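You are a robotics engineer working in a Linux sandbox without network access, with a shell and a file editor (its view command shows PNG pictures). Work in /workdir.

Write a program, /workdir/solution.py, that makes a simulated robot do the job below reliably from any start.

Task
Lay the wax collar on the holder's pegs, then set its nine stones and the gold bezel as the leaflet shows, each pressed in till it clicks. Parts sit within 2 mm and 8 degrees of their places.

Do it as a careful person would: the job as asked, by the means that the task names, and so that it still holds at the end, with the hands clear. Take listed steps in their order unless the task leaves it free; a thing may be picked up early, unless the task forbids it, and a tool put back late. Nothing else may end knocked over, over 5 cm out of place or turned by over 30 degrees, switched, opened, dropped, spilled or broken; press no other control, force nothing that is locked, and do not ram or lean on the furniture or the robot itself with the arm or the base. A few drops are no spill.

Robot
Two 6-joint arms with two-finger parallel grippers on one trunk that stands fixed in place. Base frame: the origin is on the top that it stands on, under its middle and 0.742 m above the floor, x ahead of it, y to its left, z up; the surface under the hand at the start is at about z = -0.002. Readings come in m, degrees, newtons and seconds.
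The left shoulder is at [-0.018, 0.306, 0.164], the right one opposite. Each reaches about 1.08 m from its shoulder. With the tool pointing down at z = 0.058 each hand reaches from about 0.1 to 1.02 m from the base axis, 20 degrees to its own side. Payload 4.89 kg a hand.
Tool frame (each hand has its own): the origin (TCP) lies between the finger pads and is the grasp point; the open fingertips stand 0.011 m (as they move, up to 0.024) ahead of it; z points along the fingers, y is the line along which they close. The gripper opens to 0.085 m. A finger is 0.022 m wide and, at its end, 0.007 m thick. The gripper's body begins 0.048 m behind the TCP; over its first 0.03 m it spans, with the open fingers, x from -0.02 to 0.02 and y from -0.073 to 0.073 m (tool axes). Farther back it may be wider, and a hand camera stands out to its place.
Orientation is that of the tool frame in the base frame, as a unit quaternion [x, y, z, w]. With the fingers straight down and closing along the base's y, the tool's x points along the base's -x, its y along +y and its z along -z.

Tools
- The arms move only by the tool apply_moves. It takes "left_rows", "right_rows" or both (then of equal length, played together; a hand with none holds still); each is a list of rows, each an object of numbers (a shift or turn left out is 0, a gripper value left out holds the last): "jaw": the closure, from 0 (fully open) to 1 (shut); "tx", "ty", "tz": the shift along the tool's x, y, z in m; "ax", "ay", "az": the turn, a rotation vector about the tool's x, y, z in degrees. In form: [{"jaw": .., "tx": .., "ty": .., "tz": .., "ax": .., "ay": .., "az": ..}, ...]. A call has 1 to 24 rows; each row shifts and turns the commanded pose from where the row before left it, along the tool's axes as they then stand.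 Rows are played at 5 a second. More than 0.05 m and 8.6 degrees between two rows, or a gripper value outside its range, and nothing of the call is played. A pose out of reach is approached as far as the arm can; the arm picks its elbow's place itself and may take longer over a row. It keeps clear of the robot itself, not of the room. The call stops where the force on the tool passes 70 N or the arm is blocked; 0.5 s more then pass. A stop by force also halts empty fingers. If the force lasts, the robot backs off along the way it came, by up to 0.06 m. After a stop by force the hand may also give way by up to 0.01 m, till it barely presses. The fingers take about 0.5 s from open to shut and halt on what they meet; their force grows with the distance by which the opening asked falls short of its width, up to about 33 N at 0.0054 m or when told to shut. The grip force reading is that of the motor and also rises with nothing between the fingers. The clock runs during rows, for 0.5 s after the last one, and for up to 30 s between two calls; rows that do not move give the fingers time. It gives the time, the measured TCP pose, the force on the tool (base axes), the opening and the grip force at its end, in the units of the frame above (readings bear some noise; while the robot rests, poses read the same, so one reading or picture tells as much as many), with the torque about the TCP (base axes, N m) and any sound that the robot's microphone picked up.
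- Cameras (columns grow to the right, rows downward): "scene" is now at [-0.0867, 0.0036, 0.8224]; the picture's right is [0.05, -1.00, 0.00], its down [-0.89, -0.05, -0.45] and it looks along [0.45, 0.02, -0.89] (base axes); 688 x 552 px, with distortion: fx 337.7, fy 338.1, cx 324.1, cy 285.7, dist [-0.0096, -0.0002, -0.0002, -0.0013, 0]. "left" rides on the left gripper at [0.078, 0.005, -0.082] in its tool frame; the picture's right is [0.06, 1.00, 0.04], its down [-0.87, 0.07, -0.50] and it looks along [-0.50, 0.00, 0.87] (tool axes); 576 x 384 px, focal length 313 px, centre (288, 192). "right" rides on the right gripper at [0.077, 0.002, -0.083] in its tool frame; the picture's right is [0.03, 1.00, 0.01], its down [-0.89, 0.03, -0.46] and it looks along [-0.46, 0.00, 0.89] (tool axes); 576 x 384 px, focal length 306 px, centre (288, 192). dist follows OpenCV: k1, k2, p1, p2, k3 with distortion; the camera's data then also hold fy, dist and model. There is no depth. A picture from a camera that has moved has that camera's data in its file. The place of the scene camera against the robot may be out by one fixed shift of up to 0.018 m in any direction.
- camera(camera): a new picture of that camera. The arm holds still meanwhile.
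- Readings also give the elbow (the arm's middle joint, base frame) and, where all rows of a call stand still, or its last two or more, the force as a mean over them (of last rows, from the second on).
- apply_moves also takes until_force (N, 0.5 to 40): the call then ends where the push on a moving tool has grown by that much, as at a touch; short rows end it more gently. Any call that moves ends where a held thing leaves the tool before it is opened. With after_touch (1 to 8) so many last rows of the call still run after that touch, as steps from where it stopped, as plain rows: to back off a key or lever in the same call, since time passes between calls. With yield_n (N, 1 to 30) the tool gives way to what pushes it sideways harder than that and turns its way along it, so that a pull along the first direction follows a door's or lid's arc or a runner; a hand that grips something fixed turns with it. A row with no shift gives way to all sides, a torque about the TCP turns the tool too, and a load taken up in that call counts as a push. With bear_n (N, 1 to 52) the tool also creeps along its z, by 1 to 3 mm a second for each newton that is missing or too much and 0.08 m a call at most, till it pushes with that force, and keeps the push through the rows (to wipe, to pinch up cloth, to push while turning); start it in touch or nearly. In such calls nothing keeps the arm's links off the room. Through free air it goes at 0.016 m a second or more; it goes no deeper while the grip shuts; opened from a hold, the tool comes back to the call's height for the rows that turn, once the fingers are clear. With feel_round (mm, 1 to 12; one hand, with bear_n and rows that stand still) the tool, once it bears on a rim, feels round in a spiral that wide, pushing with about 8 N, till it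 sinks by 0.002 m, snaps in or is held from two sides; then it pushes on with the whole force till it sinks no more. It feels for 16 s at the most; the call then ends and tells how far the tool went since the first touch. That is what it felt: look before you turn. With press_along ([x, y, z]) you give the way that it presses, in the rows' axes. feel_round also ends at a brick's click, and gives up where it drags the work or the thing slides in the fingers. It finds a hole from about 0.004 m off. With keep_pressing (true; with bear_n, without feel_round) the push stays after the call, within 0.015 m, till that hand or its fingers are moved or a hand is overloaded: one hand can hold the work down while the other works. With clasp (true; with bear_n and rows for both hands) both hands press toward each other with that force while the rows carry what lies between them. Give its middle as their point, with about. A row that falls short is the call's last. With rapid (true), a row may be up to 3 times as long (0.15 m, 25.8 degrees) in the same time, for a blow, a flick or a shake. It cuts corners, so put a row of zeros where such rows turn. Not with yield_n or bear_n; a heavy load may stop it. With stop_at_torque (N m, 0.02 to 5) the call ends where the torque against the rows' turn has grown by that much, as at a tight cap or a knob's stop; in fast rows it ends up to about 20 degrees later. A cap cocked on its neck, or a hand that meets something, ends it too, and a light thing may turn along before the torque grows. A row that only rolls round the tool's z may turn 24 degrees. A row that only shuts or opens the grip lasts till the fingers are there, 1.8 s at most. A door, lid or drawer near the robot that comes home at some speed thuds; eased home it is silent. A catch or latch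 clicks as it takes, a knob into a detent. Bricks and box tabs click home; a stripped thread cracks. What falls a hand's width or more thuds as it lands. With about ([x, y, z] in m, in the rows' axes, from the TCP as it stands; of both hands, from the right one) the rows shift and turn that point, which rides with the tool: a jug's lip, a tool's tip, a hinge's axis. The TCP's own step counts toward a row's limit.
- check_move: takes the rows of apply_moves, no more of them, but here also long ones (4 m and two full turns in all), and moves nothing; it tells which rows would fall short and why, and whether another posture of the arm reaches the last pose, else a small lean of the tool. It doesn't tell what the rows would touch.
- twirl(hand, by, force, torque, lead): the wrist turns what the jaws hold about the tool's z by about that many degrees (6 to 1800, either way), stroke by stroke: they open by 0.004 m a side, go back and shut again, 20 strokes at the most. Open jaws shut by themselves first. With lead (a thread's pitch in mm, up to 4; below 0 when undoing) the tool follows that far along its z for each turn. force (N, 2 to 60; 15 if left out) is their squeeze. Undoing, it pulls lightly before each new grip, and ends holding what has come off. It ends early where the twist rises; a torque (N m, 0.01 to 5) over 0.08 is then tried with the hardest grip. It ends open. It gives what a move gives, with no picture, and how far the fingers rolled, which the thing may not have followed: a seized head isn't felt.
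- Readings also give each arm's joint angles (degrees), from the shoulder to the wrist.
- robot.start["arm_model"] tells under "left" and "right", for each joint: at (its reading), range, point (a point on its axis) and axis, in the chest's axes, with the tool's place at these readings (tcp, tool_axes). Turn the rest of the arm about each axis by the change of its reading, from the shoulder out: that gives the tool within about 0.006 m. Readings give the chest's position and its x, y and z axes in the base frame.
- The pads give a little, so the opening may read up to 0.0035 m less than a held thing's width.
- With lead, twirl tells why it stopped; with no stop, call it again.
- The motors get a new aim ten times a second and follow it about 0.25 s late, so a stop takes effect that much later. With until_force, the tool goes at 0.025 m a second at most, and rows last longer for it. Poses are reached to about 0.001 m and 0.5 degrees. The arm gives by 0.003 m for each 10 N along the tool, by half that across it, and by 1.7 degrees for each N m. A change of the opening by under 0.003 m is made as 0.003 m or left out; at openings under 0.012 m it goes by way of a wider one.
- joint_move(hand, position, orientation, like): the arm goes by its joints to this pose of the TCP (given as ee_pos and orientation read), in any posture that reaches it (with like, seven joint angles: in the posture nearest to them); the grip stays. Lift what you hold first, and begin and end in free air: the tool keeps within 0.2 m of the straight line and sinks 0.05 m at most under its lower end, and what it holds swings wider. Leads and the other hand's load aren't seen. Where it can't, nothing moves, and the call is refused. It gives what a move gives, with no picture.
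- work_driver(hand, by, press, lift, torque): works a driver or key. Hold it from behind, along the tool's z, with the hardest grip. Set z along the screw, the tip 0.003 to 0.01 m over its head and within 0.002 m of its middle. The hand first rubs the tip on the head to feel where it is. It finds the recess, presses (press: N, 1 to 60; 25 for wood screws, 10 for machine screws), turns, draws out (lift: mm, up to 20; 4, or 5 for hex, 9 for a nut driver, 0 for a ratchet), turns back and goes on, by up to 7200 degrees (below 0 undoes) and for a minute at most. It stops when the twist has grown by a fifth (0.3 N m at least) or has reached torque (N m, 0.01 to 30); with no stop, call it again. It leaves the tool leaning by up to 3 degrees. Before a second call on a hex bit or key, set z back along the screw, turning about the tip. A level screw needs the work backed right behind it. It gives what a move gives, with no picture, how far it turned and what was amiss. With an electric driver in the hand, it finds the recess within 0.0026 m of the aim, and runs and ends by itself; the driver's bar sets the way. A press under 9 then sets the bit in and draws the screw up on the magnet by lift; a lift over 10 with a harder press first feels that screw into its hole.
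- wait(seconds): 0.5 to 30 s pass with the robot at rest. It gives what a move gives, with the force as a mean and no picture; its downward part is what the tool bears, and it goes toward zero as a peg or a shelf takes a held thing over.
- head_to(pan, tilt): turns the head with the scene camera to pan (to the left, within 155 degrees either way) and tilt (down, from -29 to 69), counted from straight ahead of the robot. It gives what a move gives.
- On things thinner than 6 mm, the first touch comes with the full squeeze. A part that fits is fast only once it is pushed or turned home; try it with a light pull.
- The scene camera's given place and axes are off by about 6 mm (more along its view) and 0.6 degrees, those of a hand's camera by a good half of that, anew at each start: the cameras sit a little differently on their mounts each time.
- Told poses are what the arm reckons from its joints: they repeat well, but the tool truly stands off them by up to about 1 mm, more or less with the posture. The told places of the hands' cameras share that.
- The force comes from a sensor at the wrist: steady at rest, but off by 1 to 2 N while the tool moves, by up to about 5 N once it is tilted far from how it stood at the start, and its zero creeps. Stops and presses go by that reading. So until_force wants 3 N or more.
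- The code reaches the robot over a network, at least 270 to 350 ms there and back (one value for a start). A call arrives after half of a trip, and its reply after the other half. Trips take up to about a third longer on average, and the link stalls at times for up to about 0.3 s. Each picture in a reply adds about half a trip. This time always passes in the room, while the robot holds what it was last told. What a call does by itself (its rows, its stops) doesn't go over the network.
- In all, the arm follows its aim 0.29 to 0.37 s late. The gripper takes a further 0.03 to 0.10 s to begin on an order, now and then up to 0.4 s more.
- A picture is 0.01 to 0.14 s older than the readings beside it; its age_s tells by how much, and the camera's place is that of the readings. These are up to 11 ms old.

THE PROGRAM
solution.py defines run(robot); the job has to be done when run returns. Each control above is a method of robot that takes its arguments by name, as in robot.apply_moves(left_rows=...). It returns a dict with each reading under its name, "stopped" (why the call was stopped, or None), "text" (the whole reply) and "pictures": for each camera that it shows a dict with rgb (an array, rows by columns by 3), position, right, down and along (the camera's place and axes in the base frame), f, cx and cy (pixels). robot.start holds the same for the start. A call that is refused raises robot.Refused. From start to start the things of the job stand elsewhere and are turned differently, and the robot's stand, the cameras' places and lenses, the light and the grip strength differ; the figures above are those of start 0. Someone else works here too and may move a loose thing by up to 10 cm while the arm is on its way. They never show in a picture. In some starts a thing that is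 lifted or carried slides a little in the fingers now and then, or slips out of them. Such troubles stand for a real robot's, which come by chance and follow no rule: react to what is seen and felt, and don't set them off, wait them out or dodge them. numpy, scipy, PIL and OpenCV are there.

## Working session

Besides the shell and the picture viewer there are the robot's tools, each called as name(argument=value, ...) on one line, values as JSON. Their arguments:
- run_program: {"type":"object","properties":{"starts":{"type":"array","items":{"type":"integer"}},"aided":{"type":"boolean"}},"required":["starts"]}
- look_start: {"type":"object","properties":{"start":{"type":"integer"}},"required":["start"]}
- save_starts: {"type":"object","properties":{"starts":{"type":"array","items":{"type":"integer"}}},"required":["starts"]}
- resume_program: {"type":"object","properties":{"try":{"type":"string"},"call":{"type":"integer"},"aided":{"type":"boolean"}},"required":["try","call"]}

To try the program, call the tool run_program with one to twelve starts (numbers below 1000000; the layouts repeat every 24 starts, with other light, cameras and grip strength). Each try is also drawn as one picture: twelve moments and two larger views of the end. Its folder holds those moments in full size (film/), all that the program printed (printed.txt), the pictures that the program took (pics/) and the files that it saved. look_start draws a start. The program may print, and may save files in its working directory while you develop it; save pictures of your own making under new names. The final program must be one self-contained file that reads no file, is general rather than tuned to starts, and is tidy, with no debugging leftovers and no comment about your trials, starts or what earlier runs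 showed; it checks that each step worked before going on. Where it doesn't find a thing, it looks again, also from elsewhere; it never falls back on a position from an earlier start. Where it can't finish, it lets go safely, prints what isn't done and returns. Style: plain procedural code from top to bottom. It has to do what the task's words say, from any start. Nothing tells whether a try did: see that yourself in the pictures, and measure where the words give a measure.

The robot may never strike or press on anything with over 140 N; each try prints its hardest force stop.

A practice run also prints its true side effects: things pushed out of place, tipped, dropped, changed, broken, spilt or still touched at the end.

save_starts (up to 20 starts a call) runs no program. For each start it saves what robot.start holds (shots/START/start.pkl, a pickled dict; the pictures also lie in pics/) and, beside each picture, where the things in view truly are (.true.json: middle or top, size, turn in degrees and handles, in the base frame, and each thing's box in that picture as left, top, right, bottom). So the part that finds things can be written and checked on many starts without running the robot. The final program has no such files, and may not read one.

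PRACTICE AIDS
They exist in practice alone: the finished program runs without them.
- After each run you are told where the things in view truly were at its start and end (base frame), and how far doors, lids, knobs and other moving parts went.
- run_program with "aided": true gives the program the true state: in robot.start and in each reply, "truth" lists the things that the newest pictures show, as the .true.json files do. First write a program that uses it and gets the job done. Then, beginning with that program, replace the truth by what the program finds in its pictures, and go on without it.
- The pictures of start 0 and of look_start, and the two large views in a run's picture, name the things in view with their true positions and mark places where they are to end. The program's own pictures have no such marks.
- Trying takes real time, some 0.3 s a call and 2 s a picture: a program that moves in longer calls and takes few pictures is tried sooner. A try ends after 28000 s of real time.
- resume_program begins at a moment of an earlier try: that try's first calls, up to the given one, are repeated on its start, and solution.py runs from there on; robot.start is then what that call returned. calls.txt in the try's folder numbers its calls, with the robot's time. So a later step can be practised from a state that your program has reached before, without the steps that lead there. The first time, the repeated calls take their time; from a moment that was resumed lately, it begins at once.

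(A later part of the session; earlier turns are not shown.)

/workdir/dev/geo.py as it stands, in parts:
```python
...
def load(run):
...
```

```bash
cd /workdir/src && cat 4_see.py 6_look.py
```

```text
# ---------------------------------------------------------------- pictures

def view_of(hand, picture, tool, opening, other_tool):
    """A picture with its camera, and a mask of where the robot isn't in it."""
    axes = np.array([picture[name] for name in ('right', 'down', 'along')]).T
    rgb = np.asarray(picture['rgb'], np.float32)
    view = dict(hand=hand, rgb=rgb, tool=tool, f=picture['f'], centre=np.array([picture['cx'], picture['cy']]) - 0.5,
                told=pose(np.array(picture['position']) * 1000, Rotation.from_matrix(axes).as_matrix()),
                smooth=cv2.GaussianBlur(rgb, (0, 0), 1.0), free=np.ones(rgb.shape[:2], np.float32))
    for box in finger_boxes(opening, 1.5):
        cover(view['free'], view, apply(tool, box))
    upper, _ = arm_balls(hand, tool) or (POLE, None)
    for *place, radius in np.vstack([POLE, upper, *(arm_balls(OTHER[hand], other_tool) or ())]):
        cover(view['free'], view, place + 1.15 * radius * BALL)
    return view


BALL = unit(np.array([[x, y, z] for x in (-1, 0, 1) for y in (-1, 0, 1) for z in (-1, 0, 1)], float))


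def camera_of(view):
    return view['told'] @ BODY['mount'][view['hand']]


def pixels(view, seen):
    """Where points that are given in the camera's frame lie in the picture."""
    return np.clip(seen[..., :2] / np.maximum(seen[..., 2:], 1e-3) * view['f'] + view['centre'], -9999, 9999)


def project(view, points):
    return pixels(view, apply(inverse(camera_of(view)), points))


def sample(image, places):
    """The image at these pixel places; zero outside it."""
    grid = np.asarray(places, np.float32).reshape(len(places), -1, 2)
    return cv2.remap(image, grid, None, cv2.INTER_LINEAR).reshape(places.shape[:-1] + image.shape[2:])


def cover(mask, view, points):
    """Blanks in a mask what the hull of these points hides."""
    seen = apply(inverse(camera_of(view)), points)
    if seen[:, 2].min() > 5:
        cv2.fillConvexPoly(mask, cv2.convexHull(np.rint(pixels(view, seen)).astype(np.int32)), 0)


def hue_of(rgb):
    """The logs of red and of blue over green; grey is zero."""
    logs = np.log(rgb + 6)
    return logs[..., ::2] - logs[..., 1:2]


TABLE_RGB = np.array([85, 103, 113], np.float32)
TABLE_HUE = hue_of(TABLE_RGB)


def white_balance(views):
    """The gains that turn the commonest colour into the table's."""
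    colours = np.vstack([view['smooth'][::4, ::4][view['free'][::4, ::4] > 0] for view in views])
    hues = hue_of(colours)
    counts, edges, _ = np.histogram2d(*hues.T, 100, [[-1, 1], [-1, 1]])
    peak = np.unravel_index(cv2.GaussianBlur(counts, (0, 0), 1.5).argmax(), counts.shape)
    return TABLE_RGB / np.median(colours[length(hues - edges[list(peak)] - 0.01) < 0.06], axis=0)


def colours_at(view, points):
    """At these points the hue, the log of the brightness against the table's, and whether they are seen."""
    places = project(view, points)
    rgb = sample(view['smooth'], places) * BODY['gains'][view['hand']]
    light = np.log((rgb.mean(axis=-1) + 6) / (TABLE_RGB.mean() + 6))
    return hue_of(rgb), light, sample(view['free'], places) > 0.99


def behind_leaflet(view, points):
    """Which of these points the leaflet hides."""
    eye = camera_of(view)[:3, 3]
    corners = np.array([[x, y, z] for x, z in ((-0.005, 0), (0.23, 0.66), (0.47, 0)) for y in (-0.51, 0.51)])
    corners = apply(ROOM['leaflet'], corners * ROOM['leaflet width'])
    level = points[..., 2].mean()
    shadow = eye + (corners - eye) * (eye[2] - level) / np.maximum(eye[2] - corners[:, 2:], 10)
    outline = cv2.convexHull(shadow[:, :2].astype(np.float32))[:, 0]
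    inward = (np.roll(outline, -1, axis=0) - outline) @ [[0, 1], [-1, 0]]
    return (points[..., :2] @ inward.T > (outline * inward).sum(axis=1)).all(axis=-1)


def likeness(hue, wanted, strictness=1.5):
    """From 0 for grey and other colours to 1 for the wanted colour."""
    along = hue @ wanted
    across = hue @ (-wanted[1], wanted[0])
    return np.clip((along - strictness * np.abs(across)) / np.dot(wanted, wanted), 0, 1)


def looks_blue(hue, _):
    return length(hue - TABLE_HUE) < 0.12


def looks_bare(hue, light):
    """The table's blue, or the dark grey of the flat plates on it."""
    return looks_blue(hue, light) | ((length(hue - TABLE_HUE / 4) < 0.2) & (light < -0.25))


def looks_white(hue, light):
    return (length(hue - (0.03, -0.05)) < 0.17) & (light > -0.25)


# ---------------------------------------------------------------- the map of the table

MAP_CELL = 2.0
MAP = np.dstack(np.meshgrid(np.arange(-90, 810, MAP_CELL), np.arange(-720, 720, MAP_CELL), [0.0], indexing='ij'))


def map_value(values, points):
    cells = np.rint((points[..., :2] - MAP[0, 0, :2]) / MAP_CELL).astype(int)
    cells = np.clip(cells, 0, np.array(values.shape) - 1)
    return values[cells[..., 0], cells[..., 1]]


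def level(height):
    """The map's points at this height over the table."""
    return MAP + (ROOM['table'] + height) * UP


def mosaic(views, points, measure, leaflet_hides=True):
    """The mean of measure(hue, light) at these points, over the views that show them."""
    total = count = 0
    for view in views:
        hue, light, seen = colours_at(view, points)
        if leaflet_hides:
            seen &= ~behind_leaflet(view, points)
        total, count = total + measure(hue, light) * seen, count + seen
    return (total / np.maximum(count, 1)).astype(np.float32)


def best_match(values, outside, radius, yaws, height):
    """Finds a shape on the map, given the distance of points from it. Gives its contrast and its pose."""
    steps = np.arange(-radius // MAP_CELL, 1 - (-radius // MAP_CELL)) * MAP_CELL
    patch = np.dstack(np.meshgrid(steps, steps, [0.0], indexing='ij'))
    best = (-np.inf, None)
    for yaw in yaws:
        distance = outside(patch @ turn(z=yaw))
        inner, rim = distance < 0, (distance > 0) & (distance < 12)
        scores = cv2.filter2D(values, -1, inner / inner.sum() - rim / rim.sum(), borderType=cv2.BORDER_CONSTANT)
        cell = np.unravel_index(scores.argmax(), scores.shape)
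        if scores[cell] > best[0]:
            best = (scores[cell], pose(MAP[cell] + (ROOM['table'] + height) * UP, turn(z=yaw)))
    return best


def find_leaflet(views):
    """Finds the leaflet by the long white edge of its near foot, within the table's outline."""
    def outside(points):
        return np.where((np.abs(points[..., 1]) < 170) & (points[..., 0] < 18), -points[..., 0], np.inf)

    def papery(hue, light):
        return 0.5 * looks_white(hue, light) + 0.5 * ~looks_bare(hue, light)

    blue = cv2.erode((mosaic(views, level(0), looks_blue, False) > 0.6).astype(np.uint8), disc(60 / MAP_CELL))
    paper = mosaic(views, level(0), papery, False) * cv2.fillConvexPoly(blue, cv2.convexHull(cv2.findNonZero(blue)), 1)
    contrast, foot = best_match(paper, outside, 180, np.arange(-40.0, 41.0), 0)
    if contrast < 0.45:
        return False
    along = np.arange(-400, 401)
    face = np.array([[(z / 2.75, y, z) for y in along] for z in range(6, 60, 3)])
    filled = mosaic(views, apply(foot, face), looks_bare, False).mean(axis=0) < 0.45
    runs, _ = ndimage.label(ndimage.binary_closing(filled, np.ones(15)) | (np.abs(along) < 100))
    ends = along[runs == runs[400]][[0, -1]]
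    ROOM['leaflet'], ROOM['leaflet width'] = foot @ pose((0, ends.mean(), 0)), np.ptp(ends) + 4.0
    return True


def spot_holder(views):
    """The holder's rough pose: the wooden board, turned so that its reddish bed lies right."""
    def outside(points):
        return box_distance([np.abs(points[..., k]) - BOARD_HALF[k] * ROOM['scale'] for k in (0, 1)])

    top = BOARD_HEIGHT + BED_HEIGHT
    wood = mosaic(views, level(BOARD_HEIGHT), lambda hue, _: likeness(hue, (0.25, -0.35), 0.5))
    contrast, middle = best_match(wood, outside, 150, np.arange(0, 180, 3.0), top)
    red = mosaic(views, level(top), lambda hue, _: hue[..., 0])
    bed = ARC_RADIUS * ROOM['scale'] * radial(np.linspace(-80, 80, 40))
    ways = [middle @ pose(axes=turn(z=yaw)) @ pose((0, -BOARD_MIDDLE[1] * ROOM['scale'], 0)) for yaw in (0, 180)]
    return max(ways, key=lambda way: map_value(red, apply(way, bed)).mean()) if contrast > 0.5 else None


def collar_half_width(angles):
    share = (np.asarray(angles) / COLLAR_ANGLE) ** 2
    return 18.3 - 11.7 * share + 2.0 * share ** 2


def spot_collar(views, height=16):
    """The collar's rough pose, from its green crescent."""
    def outside(points):
        x, y = points[..., 0] / ROOM['scale'], points[..., 1] / ROOM['scale'] - 55
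        angle = np.abs(np.degrees(np.arctan2(x, -y)))
        across = np.abs(np.hypot(x, y) - ARC_RADIUS) - collar_half_width(np.minimum(angle, 85))
        return np.maximum(across, 1.5 * (angle - 85))

    green = mosaic(views, level(height), lambda hue, _: likeness(hue, (-0.45, -0.22), 0.8))
    contrast, middle = best_match(green, outside, 120, np.arange(0, 360, 3.0), height)
    return middle @ pose((0, 55 * ROOM['scale'], 0)) if contrast > 0.3 else None


def disc(diameter):
    return cv2.getStructuringElement(cv2.MORPH_ELLIPSE, (int(diameter) | 1,) * 2)


def table_corner():
    """The pose of the table's far left corner."""
    patches, _ = ndimage.label(ROOM['open'] > 10)
    top = MAP[patches == 1 + np.bincount(patches.ravel())[1:].argmax()]
    axes = min((turn(z=yaw) for yaw in np.arange(-15, 15, 0.5)),
               key=lambda axes: (top @ axes[:, 0]).max() - top.mean(axis=0) @ axes[:, 0] + np.ptp(top @ axes[:, 1]) / 2)
    return pose(axes=axes) @ pose((top @ axes).max(axis=0) + (10, 10, 0))


def map_clutter(views, collar):
    """Maps the distance from whatever else is bulky: from what hides a wide patch of table in most views."""
    bulky = mosaic(views, level(0), lambda hue, light: ~looks_bare(hue, light)) > 0.6
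    bulky &= holder_distance(level(0)) > 25
    known = [(apply(collar, (0, -55, 0)), 130), ((0, 0), 100), (HUB, 140), (HUB * (1, -1, 1), 140)]
    for middle, radius in known:
        bulky &= length(MAP[..., :2] - middle[:2]) > radius
    bulky = cv2.morphologyEx(bulky.astype(np.uint8), cv2.MORPH_CLOSE, disc(40 / MAP_CELL))
    bulky = cv2.morphologyEx(bulky, cv2.MORPH_OPEN, disc(56 / MAP_CELL)) > 0
    bulky[-1] = True
    blue = mosaic(views, level(0), looks_blue)
    ROOM['open'] = ndimage.distance_transform_edt(ndimage.median_filter(blue, 3) > 0.6) * MAP_CELL
    ROOM['corner'] = table_corner()
    ROOM['clutter'] = (ndimage.distance_transform_edt(~bulky) - ndimage.distance_transform_edt(bulky)) * MAP_CELL


def woodiness(views, points):
    """From 0 to 1, how well the colour at these points agrees with that of the holder's board."""
    def measure(hand):
        return lambda hue, _: np.clip(1.8 - length((hue - BODY['wood'][hand]) / (0.05, 0.1)), 0, 1)

    return np.max([mosaic([view for view in views if view['hand'] == hand], points, measure(hand))
                   for hand in {view['hand'] for view in views}], axis=0)


def around(values, radius):
    """For each cell the values on a circle round it, sorted."""
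    shifts = np.rint(radius * radial(np.arange(0, 360, 30))[:, :2]).astype(int)
    return np.sort([np.roll(values, shift, (0, 1)) for shift in shifts], axis=0)


def spot_parts(views, name, points):
    """The places on a grid of points where something of this part's colour and size lies, the likeliest first."""
    def colour(hue, light):
        if part['hue'] is None:
            return light + 1 - 2.5 * np.clip(length(hue) - 0.08, 0, 0.4)
        return likeness(hue, part['hue'], 1.0 if part['dome'] else 0.5)

    part = PARTS[name]
    cell = length(points[0, 1] - points[0, 0]) / ROOM['scale']
    small, large = np.array(part['half']) / cell
    wooden = woodiness(views, points)
    values = mosaic(views, points, colour) * (1 - wooden)
    outside = around(cv2.GaussianBlur(values, (0, 0), 1.5 / cell), 1.15 * large + 6 / cell)[-4]
    scores = cv2.GaussianBlur(values, (0, 0), 0.45 * small) - outside
    if not part['dome']:
        ring = around(cv2.dilate(values, disc(5 / cell)), (small + large) / 2 - 1.4 / cell)[1:7].mean(axis=0)
        ring = cv2.GaussianBlur(ring - np.maximum(outside, cv2.blur(values, (3, 3))), (0, 0), 1.5 / cell)
        scores = np.maximum(ring, scores / 2)
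    bare = np.maximum(mosaic(views, points, looks_bare), holder_distance(points) < 7)
    scores *= around(0.4 + 0.6 * bare, 1.15 * large + 6 / cell)[3:9].mean(axis=0)
    x, y, _ = np.moveaxis(apply(inverse(ROOM['holder']['right']), points) / ROOM['scale'], -1, 0)
    on_tab = np.maximum(np.abs(np.abs(x) - TAB_MIDDLE[0]), np.abs(y - TAB_MIDDLE[1])) < TAB_HALF
    peaks = (scores == cv2.dilate(scores, disc(3 * large))) & (scores > 0.12) & ~(on_tab & (part['hue'] is None))
    peaks &= map_value(ROOM['clutter'], points) > -6
    return sorted(zip(scores[peaks].tolist(), points[peaks]), key=lambda found: -found[0])


# ---------------------------------------------------------------- looking for things

def take_view(hand):
    picture = BODY['robot'].camera(camera=hand)['pictures'][hand]
    view = view_of(hand, picture, tool_now(hand), opening_now(hand), tool_now(OTHER[hand]))
    BODY['camera'][hand] = inverse(view['tool']) @ camera_of(view)
    return view


def use_hand(hand):
    if not park(OTHER[hand]):
        raise RuntimeError(f'the {OTHER[hand]} arm cannot be taken out of the way')
    BODY['working'] = hand


def look_at(hand, point, distance, yaw, pitch, earlier=()):
    """A view of a point, taken as nearly as there is room for from this distance and way; None if there is none.

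    It avoids looking through the holder, or from the same side as an earlier view.
    """
    def cost(change):
        back = -pointing_down(yaw + change[1], pitch + change[2]) @ BODY['camera'][hand][:3, :3] @ SIGHT
        hidden = 3 - holder_distance(point + np.outer((14, 22, 30), back), hand).min()
        alike = sum(length(unit(camera_of(view)[:3, 3] - point) - back) < 0.45 for view in earlier)
        return np.abs(change) @ (1, 1, 4) + 30 * max(hidden, 0) + 250 * alike

    use_hand(hand)
    if opening_now(hand) > 3:
        open_to(hand, 0)
    changes = [(more, turned, leaned) for more in (0, 35, 80, 150) for turned in range(-180, 180, 20)
               for leaned in (0, -15, 15, -30, 30)]
    tries = 0
    for more, turned, leaned in sorted(changes, key=cost):
        sight = apply(BODY['camera'][hand], np.outer(np.linspace(0, distance + more, 8), SIGHT))
        axes = pointing_down(yaw + turned, pitch + leaned)
        goal = pose(point - axes @ sight[-1], axes)
        if goal[2, 3] > ROOM['table'] + 60 and fits(hand, goal, 0, [sight[:-2]]):
            if travel(hand, goal):
                return take_view(hand)
            tries += 1
            if tries > 12:
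                break
    return None


def sweep(count):
    """Views of the whole table by both hands. They are taken from other places each time."""
    views = []
    for hand in (BODY['working'], OTHER[BODY['working']]):
        use_hand(hand)
        open_to(hand, 0 if count % 2 else FULL_OPENING)
        for x, y, z, pitch in ((340, 150, 260, 3), (420, 350, 340, 8), (340, 330, 250, 35), (290, 130, 250, 38)):
            axes = pointing_down(SIDE[hand] * (0, 35, -35)[count % 3], pitch)
            goals = [pose((x, -SIDE[hand] * (y - inward), z), axes) for inward in (0, 40, 80, 130)]
            if any(fits(hand, goal, opening_now(hand)) and travel(hand, goal) for goal in goals):
                views.append(take_view(hand))
    return views


def survey():
    """Finds the leaflet, the holder and the collar roughly, and maps the rest. Gives the views and the collar."""
    views = []
    for count in range(3):
        views += sweep(count)
        for hand in SIDE:
            BODY['gains'][hand] = white_balance([view for view in views if view['hand'] == hand])
        if find_leaflet(views):
            holder, collar = spot_holder(views), spot_collar(views)
            if holder is not None and collar is not None:
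                ROOM['holder'] = {hand: holder for hand in SIDE}
                map_clutter(views, collar)
                return views, collar
    raise RuntimeError('the leaflet, the holder or the collar is nowhere to be seen')


def measure_holder(hand):
    """Measures the holder as this hand knows it, and with it its size and how the hand's camera truly sits."""
    views = []
    for offset in (0, 30, -30):
        holder = ROOM['holder'][hand]
        for along, distance, yaw, pitch in ((-70, 175, -80, 35), (70, 170, -80, -5), (0, 200, -60, 42),
                                            (0, 270, 0, -12), (-70, 170, 80, -5), (70, 175, 80, 35)):
            view = look_at(hand, apply(holder, (along, -55, 0)), distance, yaw_of(holder) + 90 + yaw + offset, pitch)
            views += [view] if view else []
        if len(views) < 5:
            continue
        fit = fit_outline(views, holder_outline, holder, (8, 8, 8, 0, 0, 4, 0.04, 2, 2, 6, 0.4, 0.4, 0.4),
                          (16, 14, 12, 10, 8, 6, 4, 3, 2, 2, 2))
        if fit['match'] > 0.75:
            BODY['mount'][hand] = BODY['mount'][hand] @ fit['mount']
            ROOM['holder'][hand], ROOM['scale'] = fit['pose'], fit['scale']
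            ROOM['table'] = fit['pose'][2, 3] - (BED_HEIGHT + BOARD_HEIGHT) * fit['scale']
            board = apply(fit['pose'], patch_round((0, -30, -BED_HEIGHT), 25))
            colours = [colours_at(view, board) for view in views]
            BODY['wood'][hand] = np.median(np.vstack([hue[seen] for hue, _, seen in colours]), axis=0)
            return views
    raise RuntimeError('the holder could not be measured')


def locate_collar(hand, rough):
    """The collar's pose from two close views of where it was; None if they don't show it well."""
    middle = apply(rough, (0, -55, 0))
    yaw = wrapped(yaw_of(rough) - yaw_of(tool_now(hand)), 180) + yaw_of(tool_now(hand))
    views = list(filter(None, (look_at(hand, middle, 200, yaw + turned, -3) for turned in (-70, 70))))
    if not views:
        return None
    guesses = [rough, spot_collar(views, rough[2, 3] - ROOM['table'])]
    results = [fit_outline(views, collar_outline, guess, (8, 8, 8, 6, 6, 5), (12, 10, 8, 6, 4, 3, 2, 2),
                           np.array([0, -65, 0])) for guess in guesses if guess is not None]
    best = max(results, key=lambda fit: fit['match'])
    return best['pose'] if best['match'] > 0.6 else None


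def resting_level(points):
    """These points, set to about the height of a stone's middle that lies there."""
    points = points * (1, 1, 0) + ROOM['table'] * UP
    tops = np.array([BOARD_HEIGHT, BOARD_HEIGHT + BED_HEIGHT + COLLAR_THICKNESS]) * ROOM['scale']
    ground = np.max([top * (holder_distance(points + (top - 1) * UP) < 0) for top in tops], axis=0)
    return points + (np.maximum(ground, 2.5) + 5)[..., None] * UP


def worth_a_look(name, place):
    """Whether this is neither where the part has been looked for in vain nor where a stone is set."""
    known = ROOM['ruled out'][name] + (list(ROOM['set'].values()) if PARTS[name]['dome'] else [])
    return all(length((place - other)[:2]) > 9 for other in known)


def note_sightings(views, names, points):
    """Adds to the places where loose parts seem to lie."""
    points = resting_level(points)
    for name in names:
        for score, place in spot_parts(views, name, points)[:10]:
            if worth_a_look(name, place):
                ROOM['sightings'][name] = [sighting for sighting in ROOM['sightings'][name]
                                           if length((place - sighting[1])[:2]) > 12] + [(score, place)]


def look_there_first(name, place):
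    """Notes that a part has come to lie near this place. It goes before its twin, since it may be in the way."""
    ROOM['ruled out'][name] = [known for known in ROOM['ruled out'][name] if length(known - place) > 120]
    ROOM['sightings'][name] = [(min(score, 0.45), other) for score, other in ROOM['sightings'][name]] + [(9.0, place)]


def patch_round(place, radius):
    steps = np.arange(-radius, radius, 1.0)
    return np.dstack(np.meshgrid(steps, steps, [0.0], indexing='ij')) + place


def middle_of(name):
    return PARTS[name]['wall'] * 0.6 * ROOM['scale'] * UP


def turned_over(name, lying):
    return lying @ pose(PARTS[name]['wall'] * ROOM['scale'] * UP, turn(x=180))


def beads_on_top(views, name, lying):
    """Of the two poses in which the bezel has this outline, the one that agrees with where its beads are seen."""
    sides = lying, turned_over(name, lying)
    view, side = max(((view, side) for view in views for side in (0, 1)),
                     key=lambda way: unit(apply(inverse(sides[way[1]]), camera_of(way[0])[:3, 3]))[2])
    ring = radial(np.arange(0, 360, 3)) * (*np.subtract(PARTS[name]['half'], 1.5), 0)
    ring = apply(sides[side], (ring + (PARTS[name]['wall'] + BEAD_HEIGHT) * UP) * ROOM['scale'])
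    ripples = np.abs(np.fft.rfft(np.log(sample(view['rgb'], project(view, ring))[:, 0] + 6))) / len(ring)
    return sides[side if length(ripples[BEADS - 2:BEADS + 3]) > 0.017 else 1 - side]


def doming(views, name, lying):
    """How unevenly a stone's upper face shines in each view: over 1 for its dome, under 1 for its flat foot."""
    part = PARTS[name]
    face = patch_round((0.5, 0.5, 0), 10).reshape(-1, 3) / 10
    face = 0.72 * face[length(face) < 1] * (*part['half'], 0)
    points = apply(lying, (face + part['wall'] * (lying[2, 2] > 0) * UP) * ROOM['scale'])
    light = np.log([sample(cv2.GaussianBlur(view['rgb'], (0, 0), 0.7), project(view, points)).mean(axis=1) + 6
                    for view in views]).T
    even = (face + UP) @ np.linalg.lstsq(face + UP, light, rcond=None)[0]
    return (light - even).std(axis=0) / (0.055 if part['hue'] else 0.022)


def shows_colour(views, name, lying):
    """Whether the views show the part's own colour where it would be in this pose."""
    part, rings = PARTS[name], np.split(part_corners(name) * ROOM['scale'], 5)
    points = apply(lying, np.vstack(rings[1:4]) * (0.7, 0.7, 0.85) if part['dome'] else rings[1] * (0.91, 0.91, 0.9))
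    hues = np.array([np.median(colours_at(view, points)[0], axis=0) for view in views])
    return likeness(hues, part['hue'], 1.0).mean() > 0.3 if part['hue'] else length(hues).max() < 0.24


def fit_part(views, name, guess, leeway):
    """Fits a part that may tilt by about leeway from the guess. Where its colour isn't seen, nothing matches."""
    freedom = (3, 3, 3, leeway, leeway, 30 * bool(PARTS[name]['repeat']))
    fit = fit_outline(views, part_outline(name, guess), guess, freedom, (8, 6, 4, 3, 2, 2), middle_of(name))
    return dict(fit, leeway=leeway, match=fit['match'] * shows_colour(views, name, fit['pose']))


def locate_part(views, name, place):
    """Fits a part that the first view shows at this place: lying flat there, unless another pose fits much better."""
    def best(middles, turns, leeway):
        guesses = [pose(middle, turn(z=yaw) @ turn(y=tilt)) @ pose(-middle_of(name))
                   for middle in middles for yaw, tilt in turns]
        return max((fit_part(views, name, guess, leeway) for guess in guesses), key=lambda fit: fit['match'])

    turns = list(product(range(0, PARTS[name]['repeat'] or 1, 30), (0, 180)))
    flat = best([place], turns, 0)
    if flat['match'] > 0.9:
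        return flat
    sight = place - camera_of(views[0])[:3, 3]
    other = best(place + np.outer(ROOM['table'] + np.arange(5, 40, 6.2) - place[2], sight / sight[2]), turns, 0)
    if other['match'] > flat['match'] + 0.1:
        flat = other
    turns = [(yaw, tilt) for tilt, every in ((25, 90), (90, 45), (140, 90)) for yaw in range(0, 360, every)]
    tipped = best([place, apply(flat['pose'], middle_of(name))], turns, 25)
    unlikely = abs(tipped['pose'][2, 2]) > 0.87 and holder_distance(place) > 15
    clearly = tipped['match'] > max(flat['match'] + (0.2 if unlikely else 0.08), other['match'] + 0.04)
    return tipped if clearly and 9 < tilt_of(tipped['pose']) < 171 else flat


def right_way_up(views, name, fit):
    """The part's pose. Its outline hardly tells which face is up, but its beads or its shine do."""
    lying = fit['pose']
    if not PARTS[name]['dome']:
        return beads_on_top(views, name, lying)
    if lying[2, 2] * np.sign(np.median(doming(views, name, lying)) - 1) > -0.5:
        return lying
    return fit_part(views, name, turned_over(name, lying), fit['leeway'])['pose']


def hand_for(place):
    """The hand that has the most room to take something there; the working one if it has enough."""
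    def merit(hand):
        upright, *leaning = (sum(fits(hand, pose(place, pointing_down(yaw, pitch)) @ pose((0, 0, -24)), 20, room=-10)
                                 for yaw in range(0, 360, 30)) for pitch in (0, -25, 25, 52))
        failures = sum(length(place - other) < 25 for other in BODY['out of reach'][hand])
        return -failures, min(upright, 9), sum(leaning) * (upright < 9), hand == BODY['working']

    return max(SIDE, key=merit)


def check_sighting(name, place):
    """Looks closely at a place. Gives the hand, the part's pose and the view from above, or None."""
    hand = hand_for(place)
    above = look_at(hand, place, 170, yaw_of(tool_now(hand)), 15)
    if above is None:
        return None
    spots = [spot for _, spot in spot_parts([above], name, resting_level(patch_round(place, 70)))
             if length((spot - place)[:2]) < 30 and worth_a_look(name, spot)]
    views = [above]
    if spots:
        for turned, pitch in ((0, -25), (90, -20), (180, -20)):
            views += filter(None, [look_at(hand, spots[0], 165, yaw_of(above['tool']) + turned, pitch, views)])
            fit = locate_part(views, name, spots[0])
            shine = doming(views, name, fit['pose']) if PARTS[name]['dome'] else [1]
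            if len(views) > 1 and (fit['match'] < 0.4 or fit['match'] > 0.7 and not min(shine) < 1 < max(shine)):
                break
        if fit['match'] > 0.55 and worth_a_look(name, apply(fit['pose'], middle_of(name))):
            return hand, right_way_up(views, name, fit), above
    ROOM['ruled out'][name].append(spots[0] if spots else place)
    wider = look_at(hand, place, 280, yaw_of(above['tool']) + 90, 15)
    note_sightings([above, wider or above], [name], patch_round(place, 190))
    return None


def find_part(name):
    """Checks the likeliest places for a loose part, and searches the table anew when there is none left."""
    for count, least in enumerate((0.25, 0.2, 0.15, 0.12)):
        if count == 2:
            ROOM['ruled out'][name].clear()
        if count:
            views = sweep(count)
            for some in [[view] for view in views] + [views]:
                note_sightings(some, [name], MAP)
        for _ in range(8):
            sightings = ROOM['sightings'][name]
            sightings.sort(key=lambda sighting: sighting[0])
            if sightings and sightings[-1][0] > least:
                found = check_sighting(name, sightings.pop()[1])
                if found:
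                    return found
    return None
```

```bash
cd /workdir/src && cat 5_fit.py; cd ../dev; cat x6.py; cat ed.py; cat build.py
```

```text
# ---------------------------------------------------------------- fitting outlines to pictures
#
# An outline function gives, for an eye in the thing's own frame, pieces of the thing's outline:
# points, their tangents, points that show the thing's colour, and how much mere shading counts.

def polygon_edges(corners, spacing, ends=0.04):
    """Points along an anticlockwise line through corners, with their tangents and outward normals."""
    points, tangents = [], []
    for start, end in zip(corners, corners[1:]):
        count = max(1, round(length(end - start) / spacing))
        shares = ends + (1 - 2 * ends) * (np.arange(count) + 0.5) / count
        points.append(start + shares[:, None] * (end - start))
        tangents.append(np.tile(unit(end - start), (count, 1)))
    return np.vstack(points), np.vstack(tangents), np.cross(np.vstack(tangents), UP)


def bed_edges():
    arc = radial(np.linspace(-BED_ANGLE, BED_ANGLE, 60))
    return polygon_edges(np.vstack([BED_OUTER * arc, BED_INNER * arc[::-1], BED_OUTER * arc[:1]]), 5)


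def board_edges():
    corners = BOARD_MIDDLE + BOARD_HALF * np.array([(-1, -1), (1, -1), (1, 1), (-1, 1), (-1, -1)])
    return polygon_edges(np.c_[corners, np.full(5, -BED_HEIGHT)], 7)


def collar_edges():
    angles = np.linspace(-COLLAR_ANGLE + 1, COLLAR_ANGLE - 1, 75)
    width = collar_half_width(angles)[:, None]
    lines = [(ARC_RADIUS + width) * radial(angles), ((ARC_RADIUS - width) * radial(angles))[::-1]]
    lines += [peg + EYELET_RADIUS * radial(np.linspace(62, 298, 17) - 10 * np.sign(peg[0])) for peg in PEGS]
    return [np.vstack(column) for column in zip(*(polygon_edges(line, 5) for line in lines))]


BED_EDGES, BOARD_EDGES, COLLAR_EDGES = bed_edges(), board_edges(), collar_edges()


def rounded_outline(edges, eye, thickness, rounding):
    """Where the line of sight grazes a plate with rounded edges."""
    points, _, normals = edges
    slant, steep = unit(np.c_[((eye - points) * normals).sum(axis=1), eye[2] - points[:, 2]]).T[..., None]
    drop = np.where(slant > 0, thickness - rounding, rounding) + rounding * slant
    return points + rounding * (steep - 1) * normals - drop * UP


def holder_outline(eye):
    points, tangents, normals = BED_EDGES
    slant = ((eye - points) * normals).sum(axis=1) / eye[2]
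    sharp = (slant < 0) | (slant > 0.2)
    bed = (points[sharp], tangents[sharp], points, 1.0)
    points, tangents, normals = BOARD_EDGES
    return [bed, (rounded_outline(BOARD_EDGES, eye, BOARD_HEIGHT, BOARD_ROUNDING), tangents, points - 6 * normals, 0.15)]


def collar_outline(eye):
    points, tangents, normals = COLLAR_EDGES
    return [(rounded_outline(COLLAR_EDGES, eye, COLLAR_THICKNESS, COLLAR_ROUNDING), tangents, points - 2 * normals, 0.15)]


def part_corners(name):
    """Points whose hull is the part."""
    part = PARTS[name]
    ring = radial(np.arange(0, 360, 9))
    if part['repeat'] == 90:
        ring = np.array([(x * a, y * b, 0) for x in (1, -1) for y in (1, -1) for a, b in ((1, 0.8), (0.8, 1))])
    ring = ring * (*part['half'], 0)
    return np.vstack([ring] + [ring * np.cos(rise) + (part['wall'] + part['dome'] * np.sin(rise)) * UP
                               for rise in (0, 0.4, 0.8, 1.2)])


def part_outline(name, lying):
    """The outline function of a part that lies about so. The plates that the arms stand on may hide its foot."""
    def outline(eye):
        along = unit(corners.mean(axis=0) - eye)
        right = np.linalg.svd(along[None])[2][1]
        flat = (corners - eye) @ np.c_[right, np.cross(right, along)] / ((corners - eye) @ along)[:, None]
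        hull = cv2.convexHull(flat.astype(np.float32), returnPoints=False)[:, 0]
        hull = np.r_[hull, hull[0]]
        way = np.r_[0, np.cumsum(length(np.diff(flat[hull], axis=0)))]
        points, ahead = (np.stack([np.interp((np.arange(48) + start) / 48 * way[-1], way, axis)
                                   for axis in corners[hull].T], axis=1) for start in (0.5, 0.55))
        return [(points, unit(ahead - points), inner, 0.4)]

    x, y, z = apply(lying, part_corners(name) * ROOM['scale']).T
    hidden = np.maximum(-z, 0) * (np.maximum(np.abs(x - HUB[0]), np.abs(np.abs(y) + HUB[1])) < PLATE_HALF)
    corners = part_corners(name) + np.outer(hidden / ROOM['scale'], lying[2, :3])
    inner = corners * (0.6, 0.6, 1) if PARTS[name]['dome'] else corners[40:80] * (0.91, 0.91, 0.9)
    return outline


def find_edges(view, places, normals, own, shading, reach):
    """Along each outward normal, where the thing's own colour gives way to another, and how sharply."""
    offsets = np.arange(-reach - 2, reach + 2.1, 0.5)
    lines = places[:, None] + offsets[:, None] * normals[:, None]
    aside = (normals @ [[0, 1], [-1, 0]])[:, None]
    profiles = np.mean([sample(view['rgb'], lines + k * aside) for k in (-1.5, -0.5, 0.5, 1.5)], axis=0)
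    unshaded = profiles @ (np.eye(3) - (1 - shading) * np.outer(own, own))
    slopes = 2 * length(ndimage.gaussian_filter1d(unshaded, 1.5, axis=1, order=1, mode='nearest'))
    foreign = length(unit(profiles + 3) - own)
    best = (slopes[:, 4:-4] * np.clip(foreign[:, 8:] - foreign[:, :-8] + 0.06, 0.02, 0.4)).argmax(axis=1) + 4
    for _ in range(2):
        best = np.clip(best + np.argmax([slopes[np.arange(len(best)), best + k] for k in (-1, 0, 1)], axis=0) - 1, 4, len(offsets) - 5)
    before, peak, after = (slopes[np.arange(len(best)), best + k] for k in (-1, 0, 1))
    shift = np.clip(0.25 * (before - after) / np.minimum(before - 2 * peak + after, -1e-9), -0.5, 0.5)
    return offsets[best] + shift, np.where(peak >= np.maximum(before, after), peak, 0)


def match_outline(view, outline, to_camera, reach):
    """For the outline's points in view: the points, their edges in the picture, the normals, and which are sharp."""
    matches = []
    for points, tangents, inner, shading in outline(np.linalg.inv(to_camera)[:3, 3]):
        places, ahead, inner = (pixels(view, apply(to_camera, p)) for p in (points, points + 0.1 * tangents, inner))
        normals = unit(ahead - places) @ [[0, 1], [-1, 0]]
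        colours = unit(np.vstack([sample(view['rgb'], inner)[sample(view['free'], inner) > 0.99], np.ones(3)]))
        own = unit(np.median(colours[np.ptp(colours, axis=1) >= np.median(np.ptp(colours, axis=1))], axis=0))
        offsets, strengths = find_edges(view, places, normals, own, shading, reach)
        seen = np.minimum(*(sample(view['free'], places + k * normals) for k in (-2, 2))) > 0.99
        matches.append([column[seen] for column in
                        (points, places + offsets[:, None] * normals, normals, strengths > 1.0)])
    return [np.concatenate(column) for column in zip(*matches)]


def fit_outline(views, outline, guess, freedom, reaches=(6, 4, 3, 2, 2), pivot=np.zeros(3)):
    """Moves a thing from its guessed pose till its outline lies on the edges in the views.

    freedom holds the spread allowed to its shift (3) and its turn about pivot (3), and may go on with
    that of the scale (1) and of the camera's place on its mount (6). Each picture may also be off by
    a part of a pixel. The result's 'match' is the share of the outline that lies on an edge.
    """
    def moved(x):
        return guess @ pose(pivot) @ step_pose(x) @ pose(-pivot)

    def to_camera(k, x):
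        size = np.diag([ROOM['scale'] + x[6]] * 3 + [1])
        return inverse(camera_of(views[k]) @ step_pose(x[7:])) @ moved(x) @ size

    def misses(x):
        return np.concatenate([((pixels(views[k], apply(to_camera(k, x), points)) + x[13 + 2 * k:15 + 2 * k] - edges)
                                * normals).sum(axis=1) for k, (points, edges, normals, _) in enumerate(matches)])

    spread = np.r_[freedom, np.zeros(13 - len(freedom)), np.full(2 * len(views), 0.4)]
    basis = np.diag(spread)[spread > 0]
    amounts = np.zeros(len(basis))
    for reach in reaches:
        x = amounts @ basis
        matches = [match_outline(view, outline, to_camera(k, x), reach) for k, view in enumerate(views)]
        sharp = np.concatenate([match[3] for match in matches])
        before = left = misses(x)
        slopes = np.stack([(misses(x + 0.001 * row) - before) / 0.001 for row in basis], axis=1)
        for softness in (reach, reach / 2, reach / 4, reach / 5):
            weighted = slopes.T * 3 * sharp / (1 + (left / softness) ** 2)
            change = np.linalg.solve(weighted @ slopes + np.eye(len(basis)), -weighted @ before - amounts)
            left = before + slopes @ change
        amounts = amounts + change
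    x = amounts @ basis
    return dict(pose=moved(x), scale=ROOM['scale'] + x[6], mount=step_pose(x[7:]),
                match=(sharp * np.exp(-left ** 2)).sum() / max(len(left), 12 * len(views)))


_set_part, _put_in_seat, _follow = set_part, put_in_seat, follow
_arm = [0, 0]; _rng = []
def set_part(name, angle):
    if not _rng: _rng.append(np.random.default_rng(int(BODY['robot'].start['pictures']['left']['rgb'].sum()) % 100000 + SEED))
    _arm[0] = int(_rng[0].random() < SHARE)
    ok = _set_part(name, angle)
    if not ok: print('FAILED', name, angle, len(BODY['robot'].log))
    return True
def put_in_seat(*a):
    _arm[1], _arm[0] = _arm[0], 0
    try: return _put_in_seat(*a)
    finally: _arm[1] = 0
def follow(hand, path, **o):
    if _arm[1] and len(path) > 2:
        _arm[1] = 0
        k = int(len(path) * _rng[0].uniform(0.55, 1.1)) + 1
        rows = rows_along([BODY['aim'][hand]] + path)[:k]
        rows[max(0, len(rows) - _rng[0].integers(1, 3))]['jaw'] = float(1 - (opening_now(hand) + 9) / FULL_OPENING)
        play(hand, rows + [{}, {}]); BODY['aim'][hand] = tool_now(hand)
        _T.append('%4d  drop() -> %s' % (len(BODY['robot'].log), _short(tool_now(hand))))
        open_to(hand, 0)
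        return False
    return _follow(hand, path, **o)
SEED, SHARE = 1, 0.35
import os;os.chdir('/workdir/src')
def sub(p,*pairs):
    s=open(p).read()
    for a,b in pairs:
        assert s.count(a)==1,(p,a,s.count(a));s=s.replace(a,b)
    open(p,'w').write(s)
def between(p,a,b,new):
    s=open(p).read();i=s.index(a);j=s.index(b,i) if b else len(s);open(p,'w').write(s[:i]+new+s[j:])
import glob,sys
src=''.join(open(f).read() for f in sorted(glob.glob('/workdir/src/[0-9]_*.py'))).rstrip()+'\n'
args=sys.argv[1:]
if 'final' not in args:
    for a in args: src+=open(a).read()
    src+='\nTRACED=%r\n'%(tuple(open('/workdir/dev/traced.txt').read().split()),)+open('/workdir/dev/wrap.py').read()
compile(src,'solution.py','exec');open('/workdir/solution.py','w').write(src);print(len(src.split('\n')),'lines')
```

```bash
cd /workdir && cp -r src src_044 && python - <<'E'
import json,glob,collections
S=collections.defaultdict(list)
for f in sorted(glob.glob('/workdir/shots/*/pics/*scene*.true.json')):
    d=json.load(open(f))
    L=d if isinstance(d,list) else d.get('things',d)
    for t in (L if isinstance(L,list) else L.values()):
        S[t['name']].append(t.get('size'))
for k,v in S.items(): print(k,len(v),v[0])
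E
cat dev/traced.txt; ls runs 2>/dev/null | tail -3; ls
```

```text
wax collar model 47 [0.189, 0.1, 0.007]
large oval stone 48 [0.018, 0.025, 0.012]
square stone 96 [0.014, 0.014, 0.01]
small oval stone 93 [0.012, 0.016, 0.01]
round stone 92 [0.013, 0.013, 0.01]
small round stone 86 [0.011, 0.011, 0.01]
beaded bezel 49 [0.028, 0.035, 0.007]
leaflet 50 [0.416, 0.191, 0.263]
shellac jar 50 [0.089, 0.089, 0.101]
stone sorting board 38 [0.187, 0.139, 0.006]
stone paper carton 13 [0.131, 0.088, 0.074]
model rest 17 [0.163, 0.105, 0.014]
talc jar 23 [0.092, 0.092, 0.105]
rubber pad 4 [0.045, 0.07, 0.007]
wooden block 1 [0.033, 0.061, 0.011]
find_leaflet spot_holder spot_collar measure_holder locate_collar look_at sweep locate_part check_sighting carry_collar take_collar lay_collar grip_lightly lower_until_touch take_part grip_as_seen put_in_seat press_home put_down set_part fit_outline spot_parts
right_way_up doming height_error
044_start138
044_start139
044_start140
dev
pics
runs
shots
solution.py
src
src_034
src_044
start0
view
```

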